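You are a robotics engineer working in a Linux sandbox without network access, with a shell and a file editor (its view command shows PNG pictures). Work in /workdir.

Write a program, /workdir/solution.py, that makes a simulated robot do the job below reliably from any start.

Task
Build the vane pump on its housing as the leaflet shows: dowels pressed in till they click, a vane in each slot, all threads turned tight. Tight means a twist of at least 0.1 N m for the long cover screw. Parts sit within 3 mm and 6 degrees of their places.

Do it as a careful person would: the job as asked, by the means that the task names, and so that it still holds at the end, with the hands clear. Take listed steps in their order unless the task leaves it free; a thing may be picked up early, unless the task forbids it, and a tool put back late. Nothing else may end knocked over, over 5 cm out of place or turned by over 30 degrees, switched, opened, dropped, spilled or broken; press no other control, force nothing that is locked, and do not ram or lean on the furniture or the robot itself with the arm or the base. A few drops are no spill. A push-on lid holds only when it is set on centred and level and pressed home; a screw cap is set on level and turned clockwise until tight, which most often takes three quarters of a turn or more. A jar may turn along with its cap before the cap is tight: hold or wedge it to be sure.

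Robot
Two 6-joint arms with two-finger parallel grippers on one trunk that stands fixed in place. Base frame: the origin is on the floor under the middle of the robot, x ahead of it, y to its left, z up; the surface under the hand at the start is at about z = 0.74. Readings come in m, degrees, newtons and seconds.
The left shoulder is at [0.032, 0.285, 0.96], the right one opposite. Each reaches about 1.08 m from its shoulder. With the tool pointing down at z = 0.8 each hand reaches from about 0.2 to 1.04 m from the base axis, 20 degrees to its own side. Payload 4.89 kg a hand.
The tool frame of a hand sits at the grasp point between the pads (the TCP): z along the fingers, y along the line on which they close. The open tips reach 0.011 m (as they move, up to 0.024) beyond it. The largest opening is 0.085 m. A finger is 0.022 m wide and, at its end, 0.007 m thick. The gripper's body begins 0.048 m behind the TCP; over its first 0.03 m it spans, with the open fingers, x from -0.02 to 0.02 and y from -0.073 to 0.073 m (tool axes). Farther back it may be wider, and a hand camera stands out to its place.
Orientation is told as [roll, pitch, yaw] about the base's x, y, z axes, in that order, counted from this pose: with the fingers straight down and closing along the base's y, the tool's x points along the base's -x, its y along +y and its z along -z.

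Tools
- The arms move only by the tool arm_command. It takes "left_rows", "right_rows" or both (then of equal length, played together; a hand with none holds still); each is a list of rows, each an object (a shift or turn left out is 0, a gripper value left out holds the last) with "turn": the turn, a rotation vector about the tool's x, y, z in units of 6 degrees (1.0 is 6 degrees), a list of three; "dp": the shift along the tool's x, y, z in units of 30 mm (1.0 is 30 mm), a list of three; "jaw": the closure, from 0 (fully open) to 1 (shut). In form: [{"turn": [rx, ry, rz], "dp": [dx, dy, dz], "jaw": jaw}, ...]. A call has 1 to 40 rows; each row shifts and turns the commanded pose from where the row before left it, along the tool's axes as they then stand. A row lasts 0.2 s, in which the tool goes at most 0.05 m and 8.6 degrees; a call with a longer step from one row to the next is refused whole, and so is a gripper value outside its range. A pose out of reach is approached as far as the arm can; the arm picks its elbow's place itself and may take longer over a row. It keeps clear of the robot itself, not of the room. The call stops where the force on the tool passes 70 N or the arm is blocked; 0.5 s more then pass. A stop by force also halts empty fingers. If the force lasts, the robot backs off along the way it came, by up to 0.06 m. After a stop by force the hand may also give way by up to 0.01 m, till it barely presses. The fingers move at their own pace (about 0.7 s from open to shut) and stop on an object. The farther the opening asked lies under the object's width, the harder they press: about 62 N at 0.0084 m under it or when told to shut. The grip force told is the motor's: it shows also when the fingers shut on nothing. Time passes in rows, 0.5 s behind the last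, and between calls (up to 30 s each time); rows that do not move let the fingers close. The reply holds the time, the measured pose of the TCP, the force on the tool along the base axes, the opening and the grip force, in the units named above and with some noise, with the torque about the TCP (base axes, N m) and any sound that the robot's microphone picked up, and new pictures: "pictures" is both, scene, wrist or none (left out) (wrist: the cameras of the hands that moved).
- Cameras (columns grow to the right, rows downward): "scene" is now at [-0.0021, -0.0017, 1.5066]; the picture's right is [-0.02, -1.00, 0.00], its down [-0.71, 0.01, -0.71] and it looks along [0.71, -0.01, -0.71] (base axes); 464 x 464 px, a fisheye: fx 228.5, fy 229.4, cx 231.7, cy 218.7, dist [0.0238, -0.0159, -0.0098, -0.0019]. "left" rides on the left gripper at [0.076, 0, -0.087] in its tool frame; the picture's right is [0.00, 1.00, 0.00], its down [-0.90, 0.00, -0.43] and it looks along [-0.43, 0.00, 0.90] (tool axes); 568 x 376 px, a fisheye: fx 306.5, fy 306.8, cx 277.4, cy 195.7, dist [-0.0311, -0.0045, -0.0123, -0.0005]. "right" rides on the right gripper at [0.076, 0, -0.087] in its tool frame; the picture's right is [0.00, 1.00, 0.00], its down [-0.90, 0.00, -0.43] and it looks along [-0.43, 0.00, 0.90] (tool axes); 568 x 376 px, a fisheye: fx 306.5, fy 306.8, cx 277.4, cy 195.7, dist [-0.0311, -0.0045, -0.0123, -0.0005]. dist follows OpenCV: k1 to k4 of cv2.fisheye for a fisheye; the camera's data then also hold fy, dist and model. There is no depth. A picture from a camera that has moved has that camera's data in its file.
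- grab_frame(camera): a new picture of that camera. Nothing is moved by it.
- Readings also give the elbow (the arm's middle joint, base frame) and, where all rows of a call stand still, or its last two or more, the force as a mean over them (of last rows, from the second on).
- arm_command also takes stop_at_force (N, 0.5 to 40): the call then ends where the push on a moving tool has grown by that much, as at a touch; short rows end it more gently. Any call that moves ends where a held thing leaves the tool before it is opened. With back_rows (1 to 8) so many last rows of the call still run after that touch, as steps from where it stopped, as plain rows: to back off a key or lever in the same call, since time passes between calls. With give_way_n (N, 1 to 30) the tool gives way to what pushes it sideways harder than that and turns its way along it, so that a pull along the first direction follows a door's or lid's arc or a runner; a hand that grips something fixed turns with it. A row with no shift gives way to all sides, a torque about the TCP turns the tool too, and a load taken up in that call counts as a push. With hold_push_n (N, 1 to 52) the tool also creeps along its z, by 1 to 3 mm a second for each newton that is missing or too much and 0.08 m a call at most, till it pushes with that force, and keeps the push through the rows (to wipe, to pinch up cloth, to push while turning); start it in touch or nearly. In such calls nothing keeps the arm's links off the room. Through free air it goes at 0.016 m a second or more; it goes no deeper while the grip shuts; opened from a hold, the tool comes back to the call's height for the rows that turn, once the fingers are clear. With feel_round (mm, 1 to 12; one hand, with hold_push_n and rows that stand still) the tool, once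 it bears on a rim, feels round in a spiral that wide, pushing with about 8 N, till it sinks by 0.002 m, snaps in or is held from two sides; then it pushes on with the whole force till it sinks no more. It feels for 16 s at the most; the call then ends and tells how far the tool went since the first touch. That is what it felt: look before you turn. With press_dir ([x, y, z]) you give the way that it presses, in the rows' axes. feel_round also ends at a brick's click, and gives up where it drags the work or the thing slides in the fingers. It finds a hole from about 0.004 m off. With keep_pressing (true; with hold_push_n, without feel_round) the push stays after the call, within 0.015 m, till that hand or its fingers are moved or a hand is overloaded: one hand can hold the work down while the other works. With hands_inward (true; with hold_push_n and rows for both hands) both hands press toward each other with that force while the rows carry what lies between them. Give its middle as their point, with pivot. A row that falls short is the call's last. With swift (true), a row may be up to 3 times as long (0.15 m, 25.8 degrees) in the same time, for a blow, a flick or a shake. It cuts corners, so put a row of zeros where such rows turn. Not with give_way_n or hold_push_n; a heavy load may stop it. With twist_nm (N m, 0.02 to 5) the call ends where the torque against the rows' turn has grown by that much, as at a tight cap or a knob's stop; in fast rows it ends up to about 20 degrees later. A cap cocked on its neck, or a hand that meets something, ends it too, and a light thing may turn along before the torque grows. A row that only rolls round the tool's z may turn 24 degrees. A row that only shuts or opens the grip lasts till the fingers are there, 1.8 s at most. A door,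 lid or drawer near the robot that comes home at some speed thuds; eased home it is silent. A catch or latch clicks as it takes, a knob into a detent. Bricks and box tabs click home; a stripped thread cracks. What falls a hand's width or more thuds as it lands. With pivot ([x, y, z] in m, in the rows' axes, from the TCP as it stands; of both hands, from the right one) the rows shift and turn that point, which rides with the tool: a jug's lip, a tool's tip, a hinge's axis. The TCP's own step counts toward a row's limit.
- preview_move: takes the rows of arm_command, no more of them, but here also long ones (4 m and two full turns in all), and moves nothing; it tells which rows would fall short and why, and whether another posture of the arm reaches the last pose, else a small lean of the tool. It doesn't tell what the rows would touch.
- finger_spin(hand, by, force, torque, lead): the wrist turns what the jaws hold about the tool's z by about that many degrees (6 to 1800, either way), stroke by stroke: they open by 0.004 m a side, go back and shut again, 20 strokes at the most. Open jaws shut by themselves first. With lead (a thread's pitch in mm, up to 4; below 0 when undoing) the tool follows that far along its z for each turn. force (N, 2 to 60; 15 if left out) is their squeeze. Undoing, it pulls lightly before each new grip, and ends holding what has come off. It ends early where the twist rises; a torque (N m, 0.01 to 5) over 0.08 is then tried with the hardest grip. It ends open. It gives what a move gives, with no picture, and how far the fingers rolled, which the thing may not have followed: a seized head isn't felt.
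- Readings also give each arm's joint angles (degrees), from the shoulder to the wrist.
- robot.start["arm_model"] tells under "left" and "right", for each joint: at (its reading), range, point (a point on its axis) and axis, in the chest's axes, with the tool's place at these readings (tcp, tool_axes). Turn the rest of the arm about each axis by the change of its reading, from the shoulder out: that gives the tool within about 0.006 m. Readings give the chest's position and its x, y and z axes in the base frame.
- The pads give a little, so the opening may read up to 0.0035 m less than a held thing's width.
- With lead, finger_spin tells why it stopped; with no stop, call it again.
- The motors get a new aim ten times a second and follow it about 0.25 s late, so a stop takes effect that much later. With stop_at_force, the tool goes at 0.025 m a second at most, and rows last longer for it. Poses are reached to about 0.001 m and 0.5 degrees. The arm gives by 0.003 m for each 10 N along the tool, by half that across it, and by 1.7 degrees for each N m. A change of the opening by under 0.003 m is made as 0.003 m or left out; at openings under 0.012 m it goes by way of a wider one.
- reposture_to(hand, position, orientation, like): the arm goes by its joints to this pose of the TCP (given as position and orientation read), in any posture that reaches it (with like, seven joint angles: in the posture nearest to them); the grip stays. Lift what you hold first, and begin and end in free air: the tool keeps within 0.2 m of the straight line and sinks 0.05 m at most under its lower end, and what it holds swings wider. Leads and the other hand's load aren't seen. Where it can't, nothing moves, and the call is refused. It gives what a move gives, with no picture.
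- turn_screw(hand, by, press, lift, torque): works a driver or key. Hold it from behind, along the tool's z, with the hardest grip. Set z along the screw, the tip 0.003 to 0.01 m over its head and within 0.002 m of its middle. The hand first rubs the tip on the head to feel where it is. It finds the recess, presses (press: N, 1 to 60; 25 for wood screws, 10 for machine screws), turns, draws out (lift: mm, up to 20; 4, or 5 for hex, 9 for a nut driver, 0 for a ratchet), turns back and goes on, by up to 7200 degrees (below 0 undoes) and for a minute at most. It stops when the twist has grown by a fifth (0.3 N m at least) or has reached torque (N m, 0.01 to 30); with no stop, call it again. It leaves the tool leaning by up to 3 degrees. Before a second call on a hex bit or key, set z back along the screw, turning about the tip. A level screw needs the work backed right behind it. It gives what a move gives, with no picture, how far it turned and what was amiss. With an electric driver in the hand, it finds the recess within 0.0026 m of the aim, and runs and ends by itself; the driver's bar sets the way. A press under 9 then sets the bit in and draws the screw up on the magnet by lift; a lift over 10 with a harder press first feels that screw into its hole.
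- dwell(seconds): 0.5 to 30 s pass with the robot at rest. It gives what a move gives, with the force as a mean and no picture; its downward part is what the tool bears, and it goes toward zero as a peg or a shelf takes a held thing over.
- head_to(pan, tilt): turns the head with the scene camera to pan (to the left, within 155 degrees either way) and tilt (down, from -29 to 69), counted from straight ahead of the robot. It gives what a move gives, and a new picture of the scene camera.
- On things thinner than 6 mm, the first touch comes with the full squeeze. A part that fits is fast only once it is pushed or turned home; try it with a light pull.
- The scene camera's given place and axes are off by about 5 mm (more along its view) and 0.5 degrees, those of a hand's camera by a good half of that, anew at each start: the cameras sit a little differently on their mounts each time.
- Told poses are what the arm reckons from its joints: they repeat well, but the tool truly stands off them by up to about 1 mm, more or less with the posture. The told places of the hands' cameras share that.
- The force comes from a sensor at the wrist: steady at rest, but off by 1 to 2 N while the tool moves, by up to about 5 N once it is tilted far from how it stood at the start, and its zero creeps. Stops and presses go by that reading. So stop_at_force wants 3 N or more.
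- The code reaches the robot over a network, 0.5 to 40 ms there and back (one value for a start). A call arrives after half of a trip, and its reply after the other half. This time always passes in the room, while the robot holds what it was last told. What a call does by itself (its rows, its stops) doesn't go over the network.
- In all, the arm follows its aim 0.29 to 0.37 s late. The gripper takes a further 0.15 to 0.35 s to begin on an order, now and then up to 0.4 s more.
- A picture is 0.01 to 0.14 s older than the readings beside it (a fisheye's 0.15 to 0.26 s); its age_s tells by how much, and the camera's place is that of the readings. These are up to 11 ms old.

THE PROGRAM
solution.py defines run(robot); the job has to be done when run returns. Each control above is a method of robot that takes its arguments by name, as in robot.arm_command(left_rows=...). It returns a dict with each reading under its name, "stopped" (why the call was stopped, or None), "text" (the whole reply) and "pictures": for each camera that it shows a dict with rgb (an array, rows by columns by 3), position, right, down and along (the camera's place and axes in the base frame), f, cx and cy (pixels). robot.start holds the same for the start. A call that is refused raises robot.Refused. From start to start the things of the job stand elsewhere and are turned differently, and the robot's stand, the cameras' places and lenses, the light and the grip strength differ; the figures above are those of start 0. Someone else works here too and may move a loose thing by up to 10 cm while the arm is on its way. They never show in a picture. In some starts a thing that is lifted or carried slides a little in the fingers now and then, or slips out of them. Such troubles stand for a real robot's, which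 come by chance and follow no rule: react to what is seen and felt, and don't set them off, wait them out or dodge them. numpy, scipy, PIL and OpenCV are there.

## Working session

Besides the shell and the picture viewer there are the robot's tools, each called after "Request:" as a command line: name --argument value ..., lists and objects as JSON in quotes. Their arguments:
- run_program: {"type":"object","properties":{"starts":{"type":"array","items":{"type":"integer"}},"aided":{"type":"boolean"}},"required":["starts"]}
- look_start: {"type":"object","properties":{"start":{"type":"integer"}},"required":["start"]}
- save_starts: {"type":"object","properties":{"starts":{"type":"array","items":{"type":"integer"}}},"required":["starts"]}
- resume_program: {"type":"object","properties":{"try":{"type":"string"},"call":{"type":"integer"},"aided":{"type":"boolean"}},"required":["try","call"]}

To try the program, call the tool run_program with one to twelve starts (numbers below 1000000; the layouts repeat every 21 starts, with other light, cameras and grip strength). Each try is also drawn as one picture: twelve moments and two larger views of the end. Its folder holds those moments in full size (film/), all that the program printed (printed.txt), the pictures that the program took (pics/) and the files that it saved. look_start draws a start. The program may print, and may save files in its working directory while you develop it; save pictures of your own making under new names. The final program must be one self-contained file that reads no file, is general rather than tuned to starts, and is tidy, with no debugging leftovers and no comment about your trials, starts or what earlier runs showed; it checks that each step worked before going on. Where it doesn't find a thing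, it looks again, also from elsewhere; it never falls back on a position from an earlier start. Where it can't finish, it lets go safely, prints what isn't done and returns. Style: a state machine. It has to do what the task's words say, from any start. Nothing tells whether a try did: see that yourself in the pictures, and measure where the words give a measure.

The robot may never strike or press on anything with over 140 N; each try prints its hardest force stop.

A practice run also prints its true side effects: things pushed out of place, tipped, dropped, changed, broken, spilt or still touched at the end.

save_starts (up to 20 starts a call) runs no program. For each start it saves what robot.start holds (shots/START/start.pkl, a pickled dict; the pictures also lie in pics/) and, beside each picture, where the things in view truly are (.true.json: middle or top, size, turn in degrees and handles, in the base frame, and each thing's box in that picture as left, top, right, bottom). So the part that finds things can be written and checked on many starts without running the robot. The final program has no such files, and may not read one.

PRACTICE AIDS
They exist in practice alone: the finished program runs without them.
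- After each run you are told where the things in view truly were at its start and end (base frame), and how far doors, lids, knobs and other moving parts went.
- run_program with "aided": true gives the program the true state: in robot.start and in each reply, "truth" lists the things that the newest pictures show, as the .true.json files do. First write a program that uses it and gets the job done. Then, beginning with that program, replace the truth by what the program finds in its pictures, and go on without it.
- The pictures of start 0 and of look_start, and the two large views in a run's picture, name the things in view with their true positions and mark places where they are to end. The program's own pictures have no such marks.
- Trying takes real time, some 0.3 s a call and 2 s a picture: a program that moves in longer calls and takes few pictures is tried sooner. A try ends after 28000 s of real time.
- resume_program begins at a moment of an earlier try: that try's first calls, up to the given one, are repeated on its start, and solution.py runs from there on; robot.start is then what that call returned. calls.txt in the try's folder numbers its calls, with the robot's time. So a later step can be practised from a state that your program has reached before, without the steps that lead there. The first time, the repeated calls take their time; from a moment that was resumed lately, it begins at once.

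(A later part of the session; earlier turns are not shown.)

View /workdir/view/a.png

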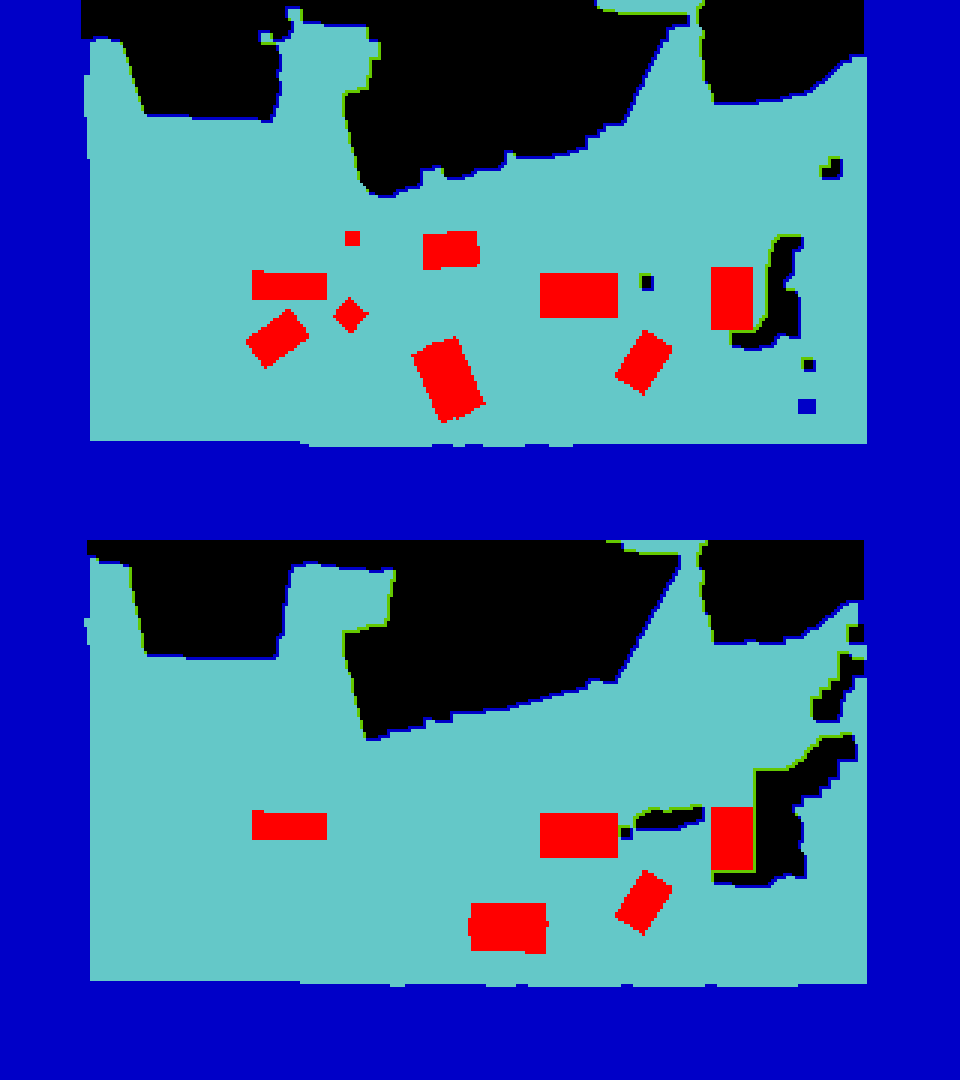

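```bash
cd /workdir; ls; wc -l src/*.py; cat src/f_finding.py
```

```text
__pycache__
build.py
dev
final_061.py
final_070.py
final_075.py
final_078.py
pics
runs
shots
solution.py
src
src_old1
src_old10
src_old11
src_old2
src_old3
src_old4
src_old5
src_old6
src_old7
src_old8
src_old9
start0
tools
view
   131 src/a_geometry.py
   215 src/b_shapes.py
   237 src/c_vision.py
   239 src/d_hand.py
   188 src/e_bench.py
   253 src/f_finding.py
   569 src/g_handling.py
   568 src/h_job.py
  2400 total


# ------------------------------------------------------------------------------------------------ finding things

def hues(colours):
    """The shares of red and of blue, counted from grey."""
    return colours[..., ::2] / (colours.sum(-1, keepdims=True) + 1) - 1 / 3


def top_colour(views):
    """The colour of the bench top, which fills most of the middle of the work area."""
    grid = plan_grid((680.0, 1000.0), (-400.0, 400.0), TABLE, 5.0)
    shown = np.vstack([image[seen] for image, seen in (view.plan(grid) for view in views)])
    return np.median(shown if len(shown) > 500 else views[0].rgb.reshape(-1, 3), 0)


def is_top(colours, top, tolerance=0.7):
    alike = np.linalg.norm(hues(colours) - hues(top), axis=-1) < tolerance * size(hues(top)) + 0.01
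    return alike & (colours.sum(-1) > 0.5 * top.sum())


def stands_alone(views, shape, m, top):
    """Near 1 if the bench top shows all round the shape's footprint and nowhere under it."""
    foot = shape.solids[0]
    (a, b), turns = foot.half[:2], np.linspace(0, 2 * np.pi, 40, endpoint=False)
    rim = np.stack([np.cos(turns), np.sin(turns)], 1)
    rim /= ((rim ** 6).sum(1) ** (1 / 6))[:, None]
    shares = []
    for half, z in (((0.75 * a, 0.75 * b), foot.frame[2, 3] + foot.half[2]), ((a + 16, b + 16), 0.0)):
        points = carry(m, np.c_[rim * half, np.full(len(rim), z)])
        seen = np.array([view.sees(points, [box.at(m) for box in shape.solids] if z == 0 else ()) for view in views])
        bare = np.array([is_top(view.colours(view.pixels(points)), top) for view in views]) & seen
        shares.append((bare.any(0) if z == 0 else bare.sum(0) > seen.sum(0) / 2).sum() / max(seen.any(0).sum(), 1))
    return (1 - 0.5 * shares[0]) * shares[1]


def find_stand(views):
    """The stand is found by the driver in it, the one thing over the bench that is far bluer than the top."""
    blue = max(2 * hues(top_colour(views))[1], 0.11)
    votes = 0.0
    for height in (160, 185, 210):
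        grid = plan_grid(BENCH_X, BENCH_Y, TABLE + height, 4.0)
        for image, seen in (view.plan(grid) for view in views):
            votes = votes + seen * np.where((hues(image)[..., 1] > blue) & (image.mean(-1) > 45), 1.0, -1.0)
    votes = cv2.blur(votes, (11, 11))
    x, y, _ = grid[np.unravel_index(votes.argmax(), votes.shape)]
    stands = search(views, STAND, (x - 15, x + 15), (y - 15, y + 15), count=1) if votes.max() > 1.2 else []
    trace(f"   driver votes {votes.max():.1f} at {x:.0f} {y:.0f} {[round(s[0], 2) for s in stands]}")  # dev
    return {STAND: pose(*m[:3, 3], wrapped(yaw_of(m), 180)) for _, m in stands}


def recognise(groups, shapes, bench):
    """Gives each shape the likeliest place, no two the same, and rather the one where it is known to be. `groups` holds
    the views, a list for each camera."""
    sites, best = [], {}
    for views in groups:
        top = top_colour(views)
        eyes = [view.frame[1, 3] for view in views]
        near = max(BENCH_Y[0], min(eyes) - 200), min(BENCH_Y[1], max(eyes) + 200)
        for row, shape in enumerate(shapes):
            for score, guess in search(views, shape, BENCH_X, near, count=5):
                score *= 0.3 + 0.7 * stands_alone(views, shape, guess, top)
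                if any(apart(thing.pose, guess) < 10 and not thing.misses for thing in bench.all(shape)):
                    score *= 1.25
                site = next((i for i, other in enumerate(sites) if apart(other, guess) < 30), len(sites))
                if site == len(sites):
                    sites.append(guess)
                if score > best.get((row, site), (0.0,))[0]:
                    best[row, site] = score, guess, views
    scores = np.zeros((len(shapes), len(sites) + len(shapes)))
    for at, (score, _, _) in best.items():
        scores[at] = score
    found = {}
    for at in zip(*linear_sum_assignment(scores, maximize=True)):
        trace(f"   {shapes[at[0]].name}: {scores[at]:.2f} of {np.round(np.sort(scores[at[0]])[::-1][:3], 2)}")  # dev
        if scores[at] > 0.25:
            shape, (_, guess, views) = shapes[at[0]], best[at]
            m = fit(views, shape, guess, play=(5, 5, 3, 0.05, 0.05, 5), reaches=(2, 1.5)).pose
            found[shape] = pose(*m[:2, 3], TABLE, yaw_of(m))
    return found


def with_socket_ahead(views, rack):
    """The dowel rack's pose, turned so that its wide, dark socket lies on the +x side."""
    def brightness(m):
        point = carry(m, [(32, 0, 23)])
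        return np.mean([view.colours(view.pixels(point)) for view in views if view.sees(point)[0]] or [0])

    return min(turned_alike(DOWEL_RACK, rack), key=brightness)


def slot_is_empty(view, m):
    """Whether shade or the bronze plate shows where the grey top of a vane of that pose should be."""
    colours = view.colours(view.pixels(carry(m, [(x, 0, 20) for x in range(-4, 5)])))
    trace(f"   slot {np.round(-np.diff(hues(colours)).max(), 2)} {np.round(-np.diff(hues(colours)).min(), 2)} {colours.mean(1).min():.0f} seen {view.sees(carry(m, [(x, 0, 20) for x in range(-4, 5)])).mean():.1f}")  # dev
    return np.mean((hues(colours) @ (1, -1) > 0.18) | (colours.mean(1) < 30)) > 0.7


DOUBT_IN_RACK, DOUBT_ON_TOP, DOUBT_OF_SLANT = 0.12, 0.21, 0.28  # off the support, where other edges may pass for its own


def patches(views, xs, ys, bench):
    """Flat boxes round the places in that area where the views do not show the bare top, the largest first."""
    cell = 1.5
    grid = plan_grid(xs, ys, TABLE + 3, cell)
    votes = np.zeros(grid.shape[:2])
    for view in views:
        image, seen = view.plan(grid)
        votes += seen * np.where(is_top(image, top_colour([view]), 0.35), -1.0, 1.0)
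    covered = ((votes > 0) & (bench.top[bench.cells(grid)] > 20)).astype(np.uint8)
    covered = cv2.morphologyEx(cv2.morphologyEx(covered, cv2.MORPH_OPEN, np.ones((2, 2))), cv2.MORPH_CLOSE, np.ones((5, 5)))
    stats = cv2.connectedComponentsWithStats(covered)[2][1:]
    return [Box.spanning(xs[0] + cell * np.array([i, i + rows]), ys[0] + cell * np.array([j, j + columns]), (0.0, TABLE))
            for j, i, columns, rows, area in sorted(stats, key=lambda entry: -entry[4])[:20] if area > 10]


def lies_free(views, shape, m):
    """The share of the ground just round the shape that shows the bare top."""
    boxes, reach = [box.at(m) for box in shape.solids], (-shape.radius - 15, shape.radius + 15)
    points = carry(m, plan_grid(reach, reach, 0.0, 3.0)).reshape(-1, 3)
    points = points[np.abs(np.min([box.distance(points) for box in boxes], 0) - 9) < 4]
    seen = np.array([view.sees(points, boxes) for view in views])
    bare = np.array([is_top(view.colours(view.pixels(points)), top_colour([view])) for view in views]) & seen
    return (bare.any(0).sum() + 1) / (seen.any(0).sum() + 1)


def shoulder_step(views, m):
    """How clearly a dowel that lies so gets thinner where its stub should begin."""
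    sides = [carry(m, plan_grid(xs, (-4.5, 4.6), 4.5, 0.5)) for xs in ((-17.0, -14.4), (-11.5, -8.9))]
    steps = [np.abs(np.subtract(*(view.colours(view.pixels(side)).mean(0) for side in sides))).mean()
             for view in views if view.sees(np.vstack(sides)).all()]
    return np.mean(steps or [5.2])


def leaning_dowel(views, mouth):
    """The best match of a dowel that leans out of the hole with that mouth."""
    stub, play = pose(-11.0), (1, 1, 1, 0.05, 5, 10)
    matches = [fit(views, DOWEL_LEANING, mouth @ pose(yaw=yaw) @ inverse(stub), play, (4, 3, 2, 1.5), pivot=stub)
               for yaw in range(0, 360, 20)]
    match = max(matches, key=lambda match: match.support)
    match.support -= DOUBT_IN_RACK
    return match


def propped_vane(views, near, boxes):
    """How a vane with its middle about there may rest at any slant, in the mouth of its slot or against something."""
    middle, matches = pose(z=VANE.height / 2), []
    for turn in itertools.product(range(0, 180, 36), range(-60, 61, 30), range(0, 180, 45)):
        guess = pose(*near, *turn) @ inverse(middle)
        match = fit(views, VANE, guess, (5, 5, 5, 20, 20, 20), (12, 9, 6, 4, 2), pivot=middle)
        centre = (match.pose @ middle)[:3, 3]
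        if match.seen > 0.4 and min(centre[2] - TABLE, *(box.distance(centre) for box in boxes)) > 1.5:
            matches.append(match)
    for match in sorted(matches, key=lambda match: -match.support)[:1]:
        alike = [match.pose @ middle @ pose(yaw=yaw, roll=roll) @ inverse(middle) for yaw in (0, 180) for roll in (0, 180)]
        flat = abs(match.pose[2, 1]) > abs(match.pose[2, 0]) + 0.2
        spin = 90.0 if flat else 0.0
        shape, m = as_toppled(VANE, max(alike, key=lambda m: m[2, 2] - (m @ pose(yaw=-spin))[2, 0]), spin)
        shape.like = VANE_FLAT if flat else VANE_ON_EDGE
        yield Match(m, match.support - DOUBT_OF_SLANT, match.seen), shape


SLOPES = [pose(yaw=yaw, pitch=slant) @ pose(yaw=-yaw)
          for slant, count in ((0, 1), (18, 6), (36, 11), (54, 15)) for yaw in np.arange(count) * 360 / count]


def slanted_matches(views, shape, site, within):
    """Matches of a slab near the site, at any slant and either way up. Each picture is searched by itself."""
    sides = [(shape, pose(z=-shape.face[0, 2]))]
    if shape.underside is not None:
        sides.append((replace(shape, face=shape.underside * (1, -1, 1, 1, -1, 1), more=[]), pose(roll=180)))
    views = sorted((view for view in views if view.sees(raised(site, 20)[None, :3, 3])[0]),
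                   key=lambda view: apart(view.frame, site))[:3]
    guesses, span = [], (-within, within)
    for view, slope, height, (side, turn) in itertools.product(views, SLOPES, (15, 35, 55), sides):
        plane = raised(site, height) @ slope
        guesses += [(score, view, plane @ pose(*m[:2, 3], yaw=yaw_of(m)) @ turn)
                    for score, m in search([view.within(plane)], side, span, span, -side.face[0, 2], 2.5, 1)]
    play, middle = (5, 5, 15, 8, 8, 5), pose(z=shape.face[0, 2])
    rough = [fit([view], shape, guess, play, (8, 6, 4, 3), pivot=middle)
             for _, view, guess in sorted(guesses, key=lambda guess: -guess[0])[:12]]
    return [fit(views, shape, match.pose, play, (6, 4, 3, 2, 1.5), pivot=middle) for match in rough]


def slab_lies(views, shape, xs, ys, bench):
    """How a stray slab may rest in that area: where something unknown shows, or on the pump."""
    screened = [view.screened([box.grown(np.array([2.0, 2.0, -0.5])) for box in bench.boxes()]) for view in views]
    slabs = [thing for thing in bench.things if thing.shape in SLABS and thing.stands]
    if np.ptp(ys) < 50:
        sites, within = [pose(np.mean(xs), np.mean(ys))], 25.0
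    else:
        sites, within = [patch.frame for patch in patches(screened, xs, ys, bench) if patch.half[:2].min() > 9][:3], 50.0
        sites += [thing.pose for thing in slabs if thing.shape is HOUSING]
    found = []
    for site in sites:
        for match in slanted_matches(views, shape, pose(*site[:2, 3], TABLE), within):
            middle = carry(match.pose, (0, 0, shape.face[0, 2] / 2))
            inside = any(box.distance(middle) < 1 for thing in slabs for box in thing.boxes())
            lowest = min(box.at(match.pose).lattice(1e4)[:, 2].min() for box in shape.solids)
            match.support -= DOUBT_OF_SLANT
            if match.seen > 0.3 and not inside and lowest > TABLE - 9:
                found.append((match, shape))
    return sorted(found, key=lambda entry: -entry[0].support)


def likely_lies(views, kind, xs, ys, bench):
    """How a stray thing may rest in that area, on the bench, on another thing or back in its rack: (match, shape),
    the best first."""
    if kind in SLABS:
        return slab_lies(views, kind, xs, ys, bench)
    boxes = bench.boxes()
    views = [view.screened([box.grown(np.array([2.0, 2.0, -0.5])) for box in boxes]) for view in views]
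    unshaded = [view.unshaded() for view in views]
    grounds = [patch.grown(np.array([8.0, 8.0, 0.0])) for patch in patches(views, xs, ys, bench)]
    grounds += [box for box in boxes if box.half[:2].min() > 12]
    found, middle = [], pose(np.mean(xs), np.mean(ys))
    rack, seats = bench.vacancies(kind)
    for seat in seats:
        if apart(rack.pose @ seat, middle) < np.ptp(ys) / 2:
            found.append((fit(views, kind, rack.pose @ seat, (1, 1, 0.3, 0.05, 0.05, 2), (3, 2, 1.5)), kind))
            found[-1][0].support -= DOUBT_IN_RACK
            if kind is DOWEL:
                found.append((leaning_dowel(views, raised(rack.pose @ seat, 10)), DOWEL_LEANING))
    for ground, shape in itertools.product(grounds, lies_of(kind)):
        corners = ground.lattice(1e4)
        low, high = np.maximum(corners.min(0)[:2], (xs[0], ys[0])), np.minimum(corners.max(0)[:2], (xs[1], ys[1]))
        if (high - low).min() < 3:
            continue

        def possible(points):
            return np.all([box.distance(points + (0, 0, 1.5)) > 1 for box in boxes], 0) & (ground.distance(points) < 1)

        height = corners[:, 2].max()
        on_thing = height > TABLE + 1
        shown = views if on_thing else {DOWEL_LYING: unshaded, SCREW_LYING: views + unshaded}.get(shape, views)
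        for _, guess in search(shown, shape, *zip(low, high), height, np.clip(shape.radius / 18, 0.7, 1.5), 2, possible):
            turns, reaches = range(0, 360, 180 if shape.period == 360 else 360), (4, 3, 2, 1.5)
            if kind is ROTOR and shape.tilt and np.ptp(ys) < 50:  # from above it is too round to tell which way it fell
                turns, reaches = range(0, 360, 15), (8, 6, *reaches)
            for turn in turns:
                match = fit(shown, shape, guess @ pose(yaw=turn), (3, 3, 0.3, 0.05, 0.05, 6), reaches)
                if shape is DOWEL_LYING:
                    match.pose = max(match.pose, match.pose @ pose(yaw=180), key=lambda m: shoulder_step(unshaded, m))
                if on_thing:
                    match.support -= DOUBT_ON_TOP
                elif match.support > 0.3:
                    match.support *= min(lies_free(views, shape, match.pose) / 0.85, 1.0)
                found.append((match, shape))
    found = sorted((entry for entry in found if entry[0].seen > 0.3), key=lambda entry: -entry[0].support)
    for match, shape in found[:1]:
        if kind is VANE and np.ptp(ys) < 50 and match.support < 0.5:
            found += propped_vane(views, carry(match.pose @ shape.lie, (0, 0, kind.height / 2)), boxes)
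    return sorted(found, key=lambda entry: -entry[0].support)
```

```bash
cd /workdir; cat tools/t84.py; echo ------; cat tools/t85.py; echo -----; cat tools/lib.py; echo ----; cat tools/ed.py; cat build.py; ls runs | tail -30
```

```text
exec(open('tools/lib.py').read())
import json
def views(ids):
    out=[]
    for n in ids:
        p=json.load(open(f'runs/078_start106/pics/{n}.json')); p['rgb']=cv2.imread(f'runs/078_start106/pics/{n}.png')[:,:,::-1].copy()
        told=told_place(p); tool=told@inverse(CAM_IN_TOOL)
        out.append(View(p,told,np.zeros(6),[b.at(tool) for b in fingers(85.2,1.5)]))
    return out
j=loadjob(sorted(glob.glob('runs/068_start64/snap_*set_vane.pkl'))[0]); j.bench.shift(j.housing,pose(701,-49,TABLE,89))
G=[views([f'{n}_left' for n in (449,451,453,455,457,459)]),views([f'{n}_right' for n in (462,464,466,468,470,472)])]
j.bench.chart(G)
im=np.dstack([(j.bench.room>0)*200,(j.bench.top>0)*200,(j.bench.top>0)*100]).astype(np.uint8)
for b in j.bench.boxes(): im[b.distance(j.bench.grid+(0,0,b.frame[2,3]-TABLE))<0.5]=(0,0,255)
im=cv2.resize(im,None,fx=3,fy=3,interpolation=cv2.INTER_NEAREST)[::-1,::-1]
row=np.hstack([cv2.resize(cv2.imread(f'runs/078_start106/pics/{n}.png'),(480,318)) for n in ('466_right','453_left')])
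cv2.imwrite('view/a.png',np.vstack([im[:,:960],row]))
hold=HOLDS[VANE]; goals=[raised(j.housing.pose@s,10) for s in j.free_slots()]
print([(show(v.pose),bool(j.plan(v,goals,hold,hold.grips(1.0))),float(j.bench.room[j.bench.cells(v.pose[:3,3])])) for v in j.spares(VANE)])
print([(t.shape.name,show(t.pose)) for t in j.bench.things if t.host is None])
------
exec(open('tools/t84.py').read().split('j=loadjob')[0])
G=[views([f'{n:03d}_left' for n in (5,7,9,12,14,16)]),views([f'{n:03d}_right' for n in (20,22,25,27,29,32)])]
trace=print
j=loadjob(sorted(glob.glob('runs/068_start64/snap_*set_vane.pkl'))[0])
j.bench=Bench(); j.overview=G
for a in j.arms: a.calibrated=False
j.take_stock()
for a in j.arms: a.calibrated=True
trace=lambda *a:None
def pic():
    im=np.dstack([(j.bench.room>0)*200,(j.bench.top>0)*200,(j.bench.top>0)*100]).astype(np.uint8)
    for b in j.bench.boxes(): im[b.distance(j.bench.grid+(0,0,b.frame[2,3]-TABLE))<0.5]=(0,0,255)
    return cv2.resize(im,None,fx=3,fy=3,interpolation=cv2.INTER_NEAREST)[::-1,::-1]
hold=HOLDS[VANE]
def test(): print([(show(v.pose)[:14],[sum(1 for _ in j.takes(v,v.pose,hold,list(hold.grips(s)))) for s in (1,12)]) for v in j.bench.all(VANE)])
a=pic(); test()
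j.bench.things=[t for t in j.bench.things if t.shape not in (SEAL,PLATE,RING,ROTOR)]; j.bench.shift(j.housing,pose(701,-49,TABLE,89))
j.bench.chart([views([f'{n}_left' for n in (449,451,453,455,457,459)]),views([f'{n}_right' for n in (462,464,466,468,470,472)])]); test()
cv2.imwrite('view/a.png',np.vstack([a,pic()]))
-----
import glob,pickle,time,sys
trace=lambda *a,**k: None
_src=''.join(open(f).read() for f in sorted(glob.glob('/workdir/src/[a-y]_*.py')))
exec(compile(_src,'lib','exec'),globals())
CAM_IN_TOOL=np.eye(4); CAM_IN_TOOL[:3,:3]=np.array([[0,1,0],[-.9043,0,-.427],[-.427,0,.9043]]).T; CAM_IN_TOOL[:3,3]=76,0,-87
def loadview(f,mount=None,opening=85.2):
    r=pickle.load(open(f,'rb')); p=list(r['pictures'].values())[0]
    v=View(p,told_place(p),np.zeros(6) if mount is None else mount,[])
    v.tool=v.told@inverse(CAM_IN_TOOL); v.screens=[b.at(v.tool) for b in fingers(opening,2.0)]
    v.truth=r.get('truth'); return v
def overlay(v,items,S=2,crop=None,flip=True):
    im=cv2.resize(v.rgb.clip(0,255).astype(np.uint8)[:,:,::-1],None,fx=S,fy=S,interpolation=cv2.INTER_CUBIC)
    allq=[]
    for shape,m in items:
        P=carry(m,shape.seen_from(carry(inverse(m),v.frame[:3,3]))[:,:3]); ok=v.sees(P,[c.at(m) for c in shape.cores]); q=v.pixels(P); allq.append(q)
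        for p,o in zip(q,ok):
            if np.abs(p).max()<2000: cv2.circle(im,tuple(np.round(((p+.5)*S-.5)*16).astype(int)),13,(0,0,255) if o else (255,0,255),-1,cv2.LINE_AA,4)
    if crop:
        c=np.vstack(allq).mean(0)*S; w,h=crop
        x0=int(np.clip(c[0]-w/2,0,im.shape[1]-w)); y0=int(np.clip(c[1]-h/2,0,im.shape[0]-h)); im=im[y0:y0+h,x0:x0+w]
    return im[::-1,::-1].copy() if flip else im
def tile(ims,cols,out):
    ims=list(ims)
    while len(ims)%cols: ims.append(ims[0]*0)
    cv2.imwrite(out,np.vstack([np.hstack(ims[i:i+cols]) for i in range(0,len(ims),cols)]))
def show(m): return '(%.1f %.1f %.1f y%.1f l%.1f)'%(*m[:3,3],yaw_of(m),lean_of(m))

def loadjob(f):
    G=globals(); SH={v.name+('%.0f/%.0f'%(v.tilt,v.height) if v.tilt else ''):v for v in G.values() if isinstance(v,Shape)}
    class U(pickle.Unpickler):
        def persistent_load(s,p): return {"S":lambda:SH.get(p[1:],STAND),"R":lambda:None,"C":lambda:G[p[1:]],"D":lambda:None}[p[0]]()
    j=Job.__new__(Job); j.__dict__.update(U(open(f,'rb')).load()); return j
----
def sub(path, old, new, count=1):
    path='/workdir/src/'+path if not path.startswith('/') else path
    import glob
    path=glob.glob(path+'*')[0] if not path.endswith('.py') else path
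    s=open(path).read()
    assert s.count(old)>=1, ('missing',path,old[:70])
    assert count!=1 or s.count(old)==1, ('ambiguous',path,old[:70])
    open(path,'w').write(s.replace(old,new))
def between(path, a, b, new):
    import glob
    path=glob.glob('/workdir/src/'+path+'*')[0]
    s=open(path).read(); i=s.index(a); j=s.index(b,i+1) if b else len(s)
    open(path,'w').write(s[:i]+new+s[j:])
#!/usr/bin/env python
"""build.py final | dev [snapshot.pkl [state]] [+extra.py]"""
import sys,glob,re,base64,zlib,os
src=''.join(open(f).read() for f in sorted(glob.glob('/workdir/src/[a-y]_*.py')))
args=[a for a in sys.argv[1:] if a[0] not in '+-']
if args[0]=='final':
    src=''.join(l for l in src.splitlines(True) if not l.rstrip().endswith('# dev'))
else:
    src+=open('/workdir/dev/hooks.py').read()
    src+='VERBOSE=%r\n'%('-q' not in sys.argv)
    if len(args)>1:
        m=re.search(r'snap_(\d+)_(\w+)\.pkl',args[1])
        src+='RESUME=(%d,%r,%r)\n'%(int(m[1]),args[2] if len(args)>2 else m[2],base64.b64encode(zlib.compress(open(args[1],'rb').read())).decode())
        print('resume: try',os.path.basename(os.path.dirname(args[1])),'call',int(m[1]))
    else: src+='RESUME=None\n'
    for a in sys.argv[1:]:
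        if a[0]=='+': src+=open(a[1:]).read()
compile(src,'solution.py','exec')
open('/workdir/solution.py','w').write(src)
074_start86
075_start88
076_start100
076_start89
076_start90
076_start91
076_start92
076_start93
076_start94
076_start95
076_start96
076_start97
076_start98
076_start99
077_start81
078_start101
078_start102
078_start103
078_start104
078_start105
078_start106
078_start107
078_start108
078_start109
078_start110
078_start111
078_start112
079_start111
080_start111
081_start111
```

```bash
cd /workdir; sed -n 1,260p src/h_job.py
```

```text
# ----------------------------------------------------------------------------------------------------- the job

STEPS = ((SEAL, 1, "set_seal"), (DOWEL, 2, "set_dowel"), (PLATE, 1, "set_plate"), (RING, 1, "set_ring"),
         (ROTOR, 1, "set_rotor"), (VANE, 6, "set_vane"), (COVER, 1, "set_cover"), (SCREW, 2, "set_screw"))
PRESSED = {SEAL: "press_seal", DOWEL: "press_dowel"}
SURVEY = ((756, 400, 0), (756, 240, 0), (756, 80, 0), (870, 80, -14), (870, 240, -14), (870, 400, -14))  # x, y, pitch
SURVEY_SHIFTS = ((0, 0), (-50, 70), (-70, -60))
WIDE_LOOKS = ((40, 0, 170), (0, 0, 170), (40, 0, 250), (-50, 0, 200))
NEAR_LOOKS = ((40, 0, 50), (45, 0, 80), (10, 0, 80), (45, 0, 130), (0, 0, 130), (-40, 0, 130), (40, 0, 250))
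PATIENCE = 6  # setbacks in a row
MOST_STATES = 160  # the whole job takes about 50


class Job(Workplace):
    """The state machine. Each state does one step, checks it and names the next."""

    def __init__(self, robot):
        super().__init__(robot)
        self.surveys = 0
        self.overview = []
        self.setbacks = 0
        self.furthest = 0

    def run(self, state="survey"):
        for _ in range(MOST_STATES):
            snapshot(self, state)  # dev
            try:
                state = getattr(self, state)()
            except (Setback, self.robot.Refused) as setback:
                print(f"{state}: {setback}")
                trace(f"!! {state}: {setback}")  # dev
                self.setbacks += 1
                state = "recover"
            if state == "done" or self.setbacks > PATIENCE:
                break
        snapshot(self, "done")  # dev
        if state != "done":
            self.give_up()

    def choose(self):
        """Names the first step of the leaflet that is not done."""
        done = sum(1 + thing.fast for thing in self.built())
        if done > self.furthest:
            self.furthest, self.setbacks = done, 0
        toppled = self.toppled()
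        if toppled and (toppled[0].shape.upright in SLABS or not self.strays()):  # a slab may cover a stray
            return "stand_up"
        if self.strays():
            return "find_stray"
        if self.built(SCREW) and all(screw.fast for screw in self.bench.all(SCREW)):
            return "finish" if self.driver_is_back() else "return_driver"
        if self.strain(self.housing.pose) > LONGEST_STRETCH - (1 if self.built() else 9):  # it creeps as parts go in
            return "move_housing"
        for shape, count, state in STEPS:
            if shape in PRESSED and not all(thing.fast for thing in self.built(shape)):
                return PRESSED[shape]
            if len(self.built(shape)) < count:
                return state
        return "tighten"

    def recover(self):
        for arm in self.arms:
            if arm.held:
                try:
                    self.put_back(arm)
                except Setback:
                    if arm.held and arm.held.shape in (DOWEL, VANE, SCREW):  # it sits askew, or its place is blocked
                        self.shed(arm)
                    raise
        return "find_stray" if self.strays() else "survey"

    def finish(self):
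        for arm in self.arms:
            self.park(arm)
        print("The pump is built.")
        return "done"

    def give_up(self):
        for arm in self.arms:
            for step in (self.put_back, self.lay_down, self.park):
                with contextlib.suppress(Setback, self.robot.Refused):
                    if arm.held or step == self.park:
                        step(arm)
        missing = [f"{count - len(self.built(shape))} x {shape.name} not built in"
                   for shape, count, _ in STEPS if len(self.built(shape)) < count]
        loose = [f"{thing.shape.name} not fast" for thing in self.built(SEAL, DOWEL, SCREW) if not thing.fast]
        print("Not done:", "; ".join(missing + loose) or "tidying up")

    def lay_down(self, arm):
        """Lets go of the held thing on whatever is under it."""
        arm.feel((0, 0, TABLE - arm.aim[2, 3]), force=5.0)
        self.release(arm, arm.at @ inverse(arm.held.grip), 10.0)

    # ------------------------------------------------------------------------------------------ the pump so far

    @property
    def housing(self):
        return self.bench.one(HOUSING)

    def built(self, *shapes):
        return [thing for thing in self.bench.things
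                if thing.host and thing.host is self.housing and (not shapes or thing.shape in shapes)]

    def spares(self, shape):
        """The things of that kind that are still to be built in, those outside their rack first."""
        spares = [thing for thing in self.bench.all(shape) if thing.host is not self.housing]
        return sorted(spares, key=lambda thing: thing.host is not None)

    def pump_shape(self):
        """What the pump looks like from above."""
        top = max(self.built(*LAYERS), key=lambda layer: layer.seat[2, 3], default=None)
        if top is None:
            return HOUSING
        return Shape("pump", edges_at(top.seat, top.shape.face), HOUSING.solids, cores=HOUSING.cores,
                     more=FLANGE + [edges_at(top.seat, edges) for edges in top.shape.more])

    def strain(self, m):
        """How far an arm has to stretch at most to work on a pump that stands there."""
        needs = [(arm, 200.0) for arm in self.arms] + [(self.handiest(self.bench.one(STAND).pose), 330.0)]
        return max(arm.posture(aimed(DOWN, m[:3, 3], (45, 0, height))).stretch for arm, height in needs)

    def sight_pump(self, arm, orientation):
        """Measures where the pump stands, from close by."""
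        shape, spots = self.pump_shape(), CLOSE_LOOKS
        if arm.held and arm.held.shape is DRIVER:
            spots = ((45, 0, 260), (60, 0, 290))
        elif arm.held and arm.held.shape in LAYERS:
            spots = CLOSE_LOOKS[1:]
        top = carry(self.housing.pose, (0, 0, shape.face[0, 2]))
        for m in itertools.islice(self.vantage(arm, top, orientation, spots), 2):
            self.travel(arm, m)
            view = self.look(arm)
            match = fit([view], shape, self.housing.pose, reaches=(6, 4, 2, 1.5), boxes=self.in_the_way(arm, self.housing))
            trace(f"   pump {np.round(step_between(self.housing.pose, match.pose)[[0, 1, 5]], 2)} sup {match.support:.2f} seen {match.seen:.2f}")  # dev
            if match.support > 0.55 and match.seen > 0.3:
                self.bench.shift(self.housing, pose(*match.pose[:2, 3], TABLE, yaw_of(match.pose)))
                return view
        raise Setback("the pump is not where it was")

    # -------------------------------------------------------------------------------------------- getting ready

    def survey(self):
        """Looks over the whole bench with both hands, from other places each time."""
        dx, dy = SURVEY_SHIFTS[self.surveys % len(SURVEY_SHIFTS)]
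        self.surveys += 1
        self.overview = []
        for arm in self.arms:
            self.park(arm)
        for arm in self.arms:
            self.overview.append([])
            for x, y, pitch in SURVEY:
                tool = pose(x + dx, (y + dy) * arm.side, TABLE + 305 - 1.4 * pitch, pitch=pitch) @ DOWN
                arm.move(tool, opening=FULL_OPENING)
                self.overview[-1].append(arm.look())
            self.park(arm)
        return "take_stock"

    def take_stock(self):
        views, pump = sum(self.overview, []), self.pump_shape()
        elsewhere = [thing.shape.upright for thing in self.bench.things
                     if thing.strayed or thing.shape.tilt or thing.pose[2, 3] > TABLE + 5]
        wanted = [shape for shape in (pump, *LOOSE[1:], *RACKS) if shape not in elsewhere]
        found = recognise(self.overview, wanted, self.bench) | find_stand(views)
        for shape, m in found.items():
            thing = self.bench.one(HOUSING if shape is pump else shape)
            trace(f"   {shape.name} {show(m)}")  # dev
            if thing is None:
                thing = Thing(shape, with_socket_ahead(views, m) if shape is DOWEL_RACK else m)
                kind, seats = STOCK.get(shape, (None, []))
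                self.bench.things += [thing] + [Thing(kind, thing.pose @ seat, thing, seat) for seat in seats]
            elif shape not in STOCK:
                self.bench.shift(thing, min(turned_alike(shape, m), key=lambda m: abs(step_between(thing.pose, m)[5])))
        calibrated = all(arm.calibrated for arm in self.arms)
        for shape in wanted + [STAND]:
            thing = self.bench.one(shape)
            if shape in found or thing and shape in STOCK:
                continue
            if shape not in LOOSE[1:] or thing and not calibrated:
                raise Setback(f"no {shape.name} is found")
            if thing:
                raise thing.missed("is not found")
            self.bench.things.append(Thing(shape, pose(800.0, 0.0, TABLE), strayed=True, searches=1))  # it may have toppled
        if not (calibrated and self.strays()):
            self.bench.chart(self.overview)
        return "choose" if calibrated else "calibrate"

    def calibrate(self):
        stand = self.bench.one(STAND)
        for arm in self.arms:
            if not arm.calibrated:
                parts = [thing for thing in self.bench.things if thing.shape in SLABS and thing.stands]
                parts.sort(key=lambda thing: max(arm.stretch_to(thing.pose), 700) - 25 * (thing.shape is HOUSING)
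                           - 0.5 * min(apart(thing.pose, stand.pose), 260))
                self.calibrate_on(arm, parts[self.setbacks // 2 % len(parts)])
        for thing in self.bench.things:
            if thing.host is None and thing.stands:
                self.bench.shift(thing, search_near(sum(self.overview, []), thing.shape, thing.pose, 12.0))
                trace(f"   {thing.shape.name} {show(thing.pose)}")  # dev
        self.bench.chart(self.overview)
        return "choose"

    def move_housing(self):
        """Stands the housing where both arms can work on it."""
        candidates = [pose(x, y, TABLE, yaw) for x, y, yaw
                      in itertools.product(range(660, 830, 10), range(-200, 201, 10), (0, 30, -30, 60, -60, 90))]
        candidates = [m for m in candidates if self.strain(m) < LONGEST_STRETCH - 14]
        loose = [thing for thing in self.bench.things if thing.shape in LOOSE[1:] and thing.host is None]
        loose.sort(key=lambda thing: apart(thing.pose, pose(720.0)))
        for blockers in itertools.chain(*(itertools.combinations(loose, count) for count in range(4))):
            spots = sorted(self.bench.spots(HOUSING, candidates, [self.housing, *blockers]),
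                           key=lambda spot: self.strain(spot[1]) - 2 * min(spot[0], 45))
            if spots:
                break
        else:
            raise Setback("there is no place for the housing")
        trace(f"   spots {[(round(s[0]), show(s[1])) for s in spots[:2]]} {[b.shape.name for b in blockers]}")  # dev
        if blockers:
            self.draw_near(blockers[0], keep_free=spots[0][1])
            return "choose"
        for _, spot in spots[:6]:
            plan = self.plan(self.housing, turned_alike(HOUSING, spot), HOLDS[HOUSING], HOLDS[HOUSING].grips())
            if plan:
                self.take(self.housing, plan)
                self.set_down(plan.arm, plan.goal)
                self.locate(plan.arm, self.housing, self.look(plan.arm), within=10.0)
                return "choose"
        self.drag(self.housing)
        return "choose"

    # ------------------------------------------------------------------------------------------ things that fell

    def strays(self):
        things = [thing for thing in self.bench.things if thing.strayed]
        return sorted(things, key=lambda thing: thing.shape.upright not in SLABS)

    def toppled(self):
        things = [thing for thing in self.bench.things if thing.shape.tilt and not thing.strayed]
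        return sorted(things, key=lambda thing: thing.shape.upright not in SLABS)

    def find_stray(self):
        """Looks for a thing round where it was last known to be; if that has failed, all over the bench."""
        thing = self.strays()[0]
        kind, ring = thing.shape.upright, self.bench.one(RING)
        thing.searches += 1
        if thing.searches == 3 and kind in (SEAL, DOWEL) and ring and ring.stands:  # it may lie in the ring's bore
            thing.pose = ring.pose
            self.draw_near(ring, keep_free=ring.pose)
        if thing.searches % 2:
            views = self.views_round(pose(*thing.pose[:2, 3], TABLE + kind.height), WIDE_LOOKS)
            area = around(thing.pose, 220.0)
        else:
            self.survey()
            self.take_stock()
            views, area = sum(self.overview, []), (BENCH_X, BENCH_Y)
        tried, sightings = [], []
        for guess, shape in likely_lies(views, kind, *area, self.bench):
            if len(tried) < 4 and guess.support > 0.35 and all(apart(guess.pose, m) > 14 for m in tried):
                tried.append(guess.pose)
```

```bash
cd /workdir; cat src/e_bench.py; grep -n "RACK\b\|^STOCK\|_RACK =" src/b_shapes.py | cut -c1-200; nproc
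```

```text
# --------------------------------------------------------------------------------------------------- the bench

BENCH_X, BENCH_Y = (590.0, 1190.0), (-640.0, 640.0)  # where things are searched for
TALLEST = TABLE + 280.0  # anything unknown on the bench is taken to be this high
LOOSE = (HOUSING, SEAL, PLATE, RING, ROTOR, COVER)
RACKS = (DOWEL_RACK, VANE_RACK, SCREW_RACK)
STOCK = {  # what each rack holds, and where
    DOWEL_RACK: (DOWEL, [pose(x, 0, 13) for x in (-46, -12)]),
    VANE_RACK: (VANE, [pose(x, y, 4, 90) for y in (20, -20) for x in (40, 0, -40)]),
    SCREW_RACK: (SCREW, [pose(x, 0, 4) for x in (20, -20)]),
    STAND: (DRIVER, [pose(0, 0, 6)]),
}


@dataclass(eq=False)
class Thing:
    shape: Shape
    pose: np.ndarray
    host: "Thing" = None  # the rack or the housing that it belongs in now, if any
    seat: np.ndarray = None  # its pose in the host's frame
    hold: "Hold" = None  # how it was last taken
    grip: np.ndarray = None  # the tool's pose in its frame, while it is held
    girth: float = 0.0  # the opening that was read when it was gripped
    fast: bool = False  # pressed home or turned tight
    strayed: bool = False  # it is not known where or how it lies
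    misses: int = 0  # how often in a row it was not where it was thought to be
    searches: int = 0  # how often it has been searched for since it was last moved
    drags: int = 0  # how often it has been dragged since it was last held
    balked: tuple = ()  # the tool's poses in which the hand was held up, at it or with it, since it was last gripped

    @property
    def stands(self):
        return self.grip is None and not self.strayed and (self.host is None or self.host.stands)

    def boxes(self):
        return [box.at(self.pose) for box in self.shape.solids]

    def balks(self, tool):
        """How often the hand was held up in about that orientation."""
        return sum(size(step_between(other, tool)[3:]) < 25 for other in self.balked)

    def stray(self):
        self.grip, self.host, self.strayed, self.misses = None, None, True, 0

    def missed(self, how):
        """The setback for not meeting the thing where it was thought to be. The second time it counts as strayed."""
        self.misses += 1
        if (self.misses > 1 or self.shape.tilt) and self.shape not in (HOUSING, *STOCK):
            self.stray()
        return Setback(f"the {self.shape.name} {how}")

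    def take_as(self, shape):
        """Describes the held thing by another of its lies."""
        change = self.shape.lie @ inverse(shape.lie)
        self.shape, self.pose, self.grip = shape, self.pose @ change, inverse(change) @ self.grip


class Bench:
    """What is known to stand on the bench, and how far a hand keeps off it."""
    CELL = 5.0

    def __init__(self):
        self.things = []
        self.grid = plan_grid((450.0, 1350.0), (-800.0, 800.0), TABLE, self.CELL)
        self.room = np.full(self.grid.shape[:2], 1000.0)  # the distance to the nearest unknown thing
        self.top = np.ones(self.grid.shape[:2])  # the distance to the nearest place that is not bench top

    def all(self, shape):
        return [thing for thing in self.things if thing.shape is shape]

    def one(self, shape):
        return next(iter(self.all(shape)), None)

    def riders(self, thing):
        return [other for other in self.things if other.host is thing and other.grip is None]

    def displaced(self, shape, m):
        """The loose things that can no longer be where they were, if the shape has that pose."""
        boxes = [box.at(m) for box in shape.solids]
        return [thing for thing in self.things if thing.stands and thing.host is None and thing.shape in LOOSE[1:]
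                and any(box.distance(own.lattice(6.0)).min() < -3 for box in boxes for own in thing.boxes())]

    def vacancies(self, shape):
        """The rack that holds that kind of thing, if any, and its free seats."""
        for rack in self.things:
            kind, seats = STOCK.get(rack.shape, (None, []))
            if kind is shape:
                return rack, [seat for seat in seats if all(apart(seat, rider.seat) > 5 for rider in self.riders(rack))]
        return None, []

    def shift(self, thing, m):
        """Notes a standing thing's new pose; what stands in it goes along."""
        thing.pose, thing.strayed = m, False
        for rider in self.riders(thing):
            rider.pose = m @ rider.seat

    def boxes(self, ignore=()):
        return [box for thing in self.things if thing.stands and thing not in ignore for box in thing.boxes()]

    def chart(self, groups):
        """Marks as taken whatever is neither the top's own colour nor a known thing."""
        known = [box.grown(9) for box in self.boxes()]
        bare, other, hidden = (np.zeros(self.grid.shape[:2], bool) for _ in range(3))
        for views in groups:
            colour = top_colour(views)
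            for view in views:
                image, seen = view.plan(self.grid)
                behind = np.any([box.hides(view.frame[:3, 3], self.grid) for box in known], 0)
                bare |= seen & ~behind & is_top(image, colour)
                other |= seen & ~behind & ~is_top(image, colour)
                hidden |= seen & behind
        top = (bare | hidden & ~other).astype(np.uint8)
        top = cv2.morphologyEx(cv2.morphologyEx(top, cv2.MORPH_OPEN, np.ones((3, 3))), cv2.MORPH_CLOSE, np.ones((4, 4)))
        _, labels, stats, _ = cv2.connectedComponentsWithStats(top)
        top = (labels == 1 + stats[1:, cv2.CC_STAT_AREA].argmax()).astype(np.uint8)
        if any(thing.strayed for thing in self.things):  # it shows as a small hole in the top
            _, labels, stats, _ = cv2.connectedComponentsWithStats(1 - top)
            top[stats[labels, cv2.CC_STAT_AREA] < 300] = 1
        between_sides = (np.cumsum(top, 1) > 0) & (np.cumsum(top[:, ::-1], 1)[:, ::-1] > 0)
        far = self.grid[..., 0] > 1000
        taken = (top == 0) & (np.cumsum(top, 0) > 12) & (between_sides | far)
        taken = cv2.morphologyEx(taken.astype(np.uint8), cv2.MORPH_OPEN, np.ones((4, 4)))
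        self.room = self.CELL * cv2.distanceTransform(1 - taken, cv2.DIST_L2, 5)
        self.top = self.CELL * cv2.distanceTransform(top, cv2.DIST_L2, 5)

    def rule_out(self, m, radius):
        """Nothing is to be put down round that place till the next chart."""
        self.top = np.minimum(self.top, np.linalg.norm(self.grid[..., :2] - m[:2, 3], axis=-1) - radius)

    def cells(self, points):
        index = np.round((points[..., :2] - self.grid[0, 0, :2]) / self.CELL).astype(int)
        return tuple(np.clip(index[..., i], 0, self.room.shape[i] - 1) for i in (0, 1))

    def room_round(self, shape, ignore=()):
        """A function that tells, for a pose of the shape, how much free top lies round each point of its footprint."""
        boxes = self.boxes([*ignore, *(rider for thing in ignore for rider in self.riders(thing))])
        room = np.min([self.top] + [box.distance(self.grid + (0, 0, box.frame[2, 3] - TABLE)) for box in boxes], 0)
        points = np.unique(np.vstack([box.lattice(12.0) for box in shape.solids]).round() * (1, 1, 0), axis=0)
        return lambda m: room[self.cells(carry(m, points))]

    def spots(self, shape, candidates, ignore=()):
        """Those of the poses in which the shape would stand free on the top, each with the room round it."""
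        room_round = self.room_round(shape, ignore)
        spots = [(float(room_round(m).min()), m) for m in candidates]
        return [spot for spot in spots if spot[0] > 8]

    def clearance(self, balls, ignore=(), floor=TABLE):
        centres, radii = balls[:, :3] + (0, 0, 1.2), balls[:, 3]  # fingertips may skim what a thing lies on
        unknown = np.hypot(self.room[self.cells(centres)], np.maximum(centres[:, 2] - TALLEST, 0))
        gaps = [unknown - 5, centres[:, 2] - floor] + [box.distance(centres) for box in self.boxes(ignore)]
        return float((np.min(gaps, 0) - radii).min())

    def allows(self, arm, way, opening, ignore=(), margin=0.0, load=(), floor=TABLE):
        """Whether the arm can take all these poses without touching anything; `load` are more balls on the tool."""
        hand = np.vstack([hand_balls(opening), *load])
        balls = []
        for tool in way:
            posture = arm.posture(tool)
            if not posture.possible:
                return False
            balls += [posture.balls, np.c_[carry(tool, hand[:, :3]), hand[:, 3]]]
        return not balls or self.clearance(np.vstack(balls), ignore, floor) > margin + 10 * (not arm.calibrated)

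    def route(self, arm, goal, opening):
        """The stops of a clear way to the pose, or None."""
        start, load = arm.aim, []
        if arm.held:
            points = np.vstack([box.at(inverse(arm.held.grip)).lattice(12.0) for box in arm.held.shape.solids])
            load = [np.c_[points, np.zeros(len(points))]]

        def over(m, height, draw_in):
            toward = np.array([60.0, 420.0 * arm.side, m[2, 3]]) - m[:3, 3]
            return shifted(m, draw_in * toward / size(toward) + (0, 0, max(height - m[2, 3], 0)))

        routes = [[goal]] + [[over(start, height, a), over(goal, height, b), goal]
                             for a, b in ((0, 0), (0, 60), (60, 0), (60, 60), (150, 150))
                             for height in (TABLE + 130, TABLE + 190, TABLE + 270, TABLE + 340)]
        for stops in routes:
            way = [m for a, b in zip([start] + stops, stops) for m in arm.between(a, b, 12.0, 6.0)]
            inner = [m for m in way if min(size(m[:3, 3] - end[:3, 3]) for end in (start, goal)) > 30]
            middle = [m for m in way if min(apart(m, end) for end in (start, goal)) > 90]
            if (self.allows(arm, way, opening, margin=-1.0, load=load)
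                    and self.allows(arm, inner, opening, margin=10.0, load=load)
                    and self.allows(arm, middle, opening, load=load, floor=TABLE + 58)):
                return [b for a, b in zip([start] + stops, stops) if b is goal or size(step_between(a, b)) > 1]
        return None
175:DOWEL_RACK = Shape("dowel rack", outline(124, 48, 23, 4.0), [block(124, 48, 0, 23)])
176:VANE_RACK = Shape("vane rack", outline(116, 72, 11, 4.0), [block(116, 72, 0, 11)])
177:SCREW_RACK = Shape("screw rack", outline(73, 28.5, 32, 4.5), [block(73, 29, 0, 32)])
2
```

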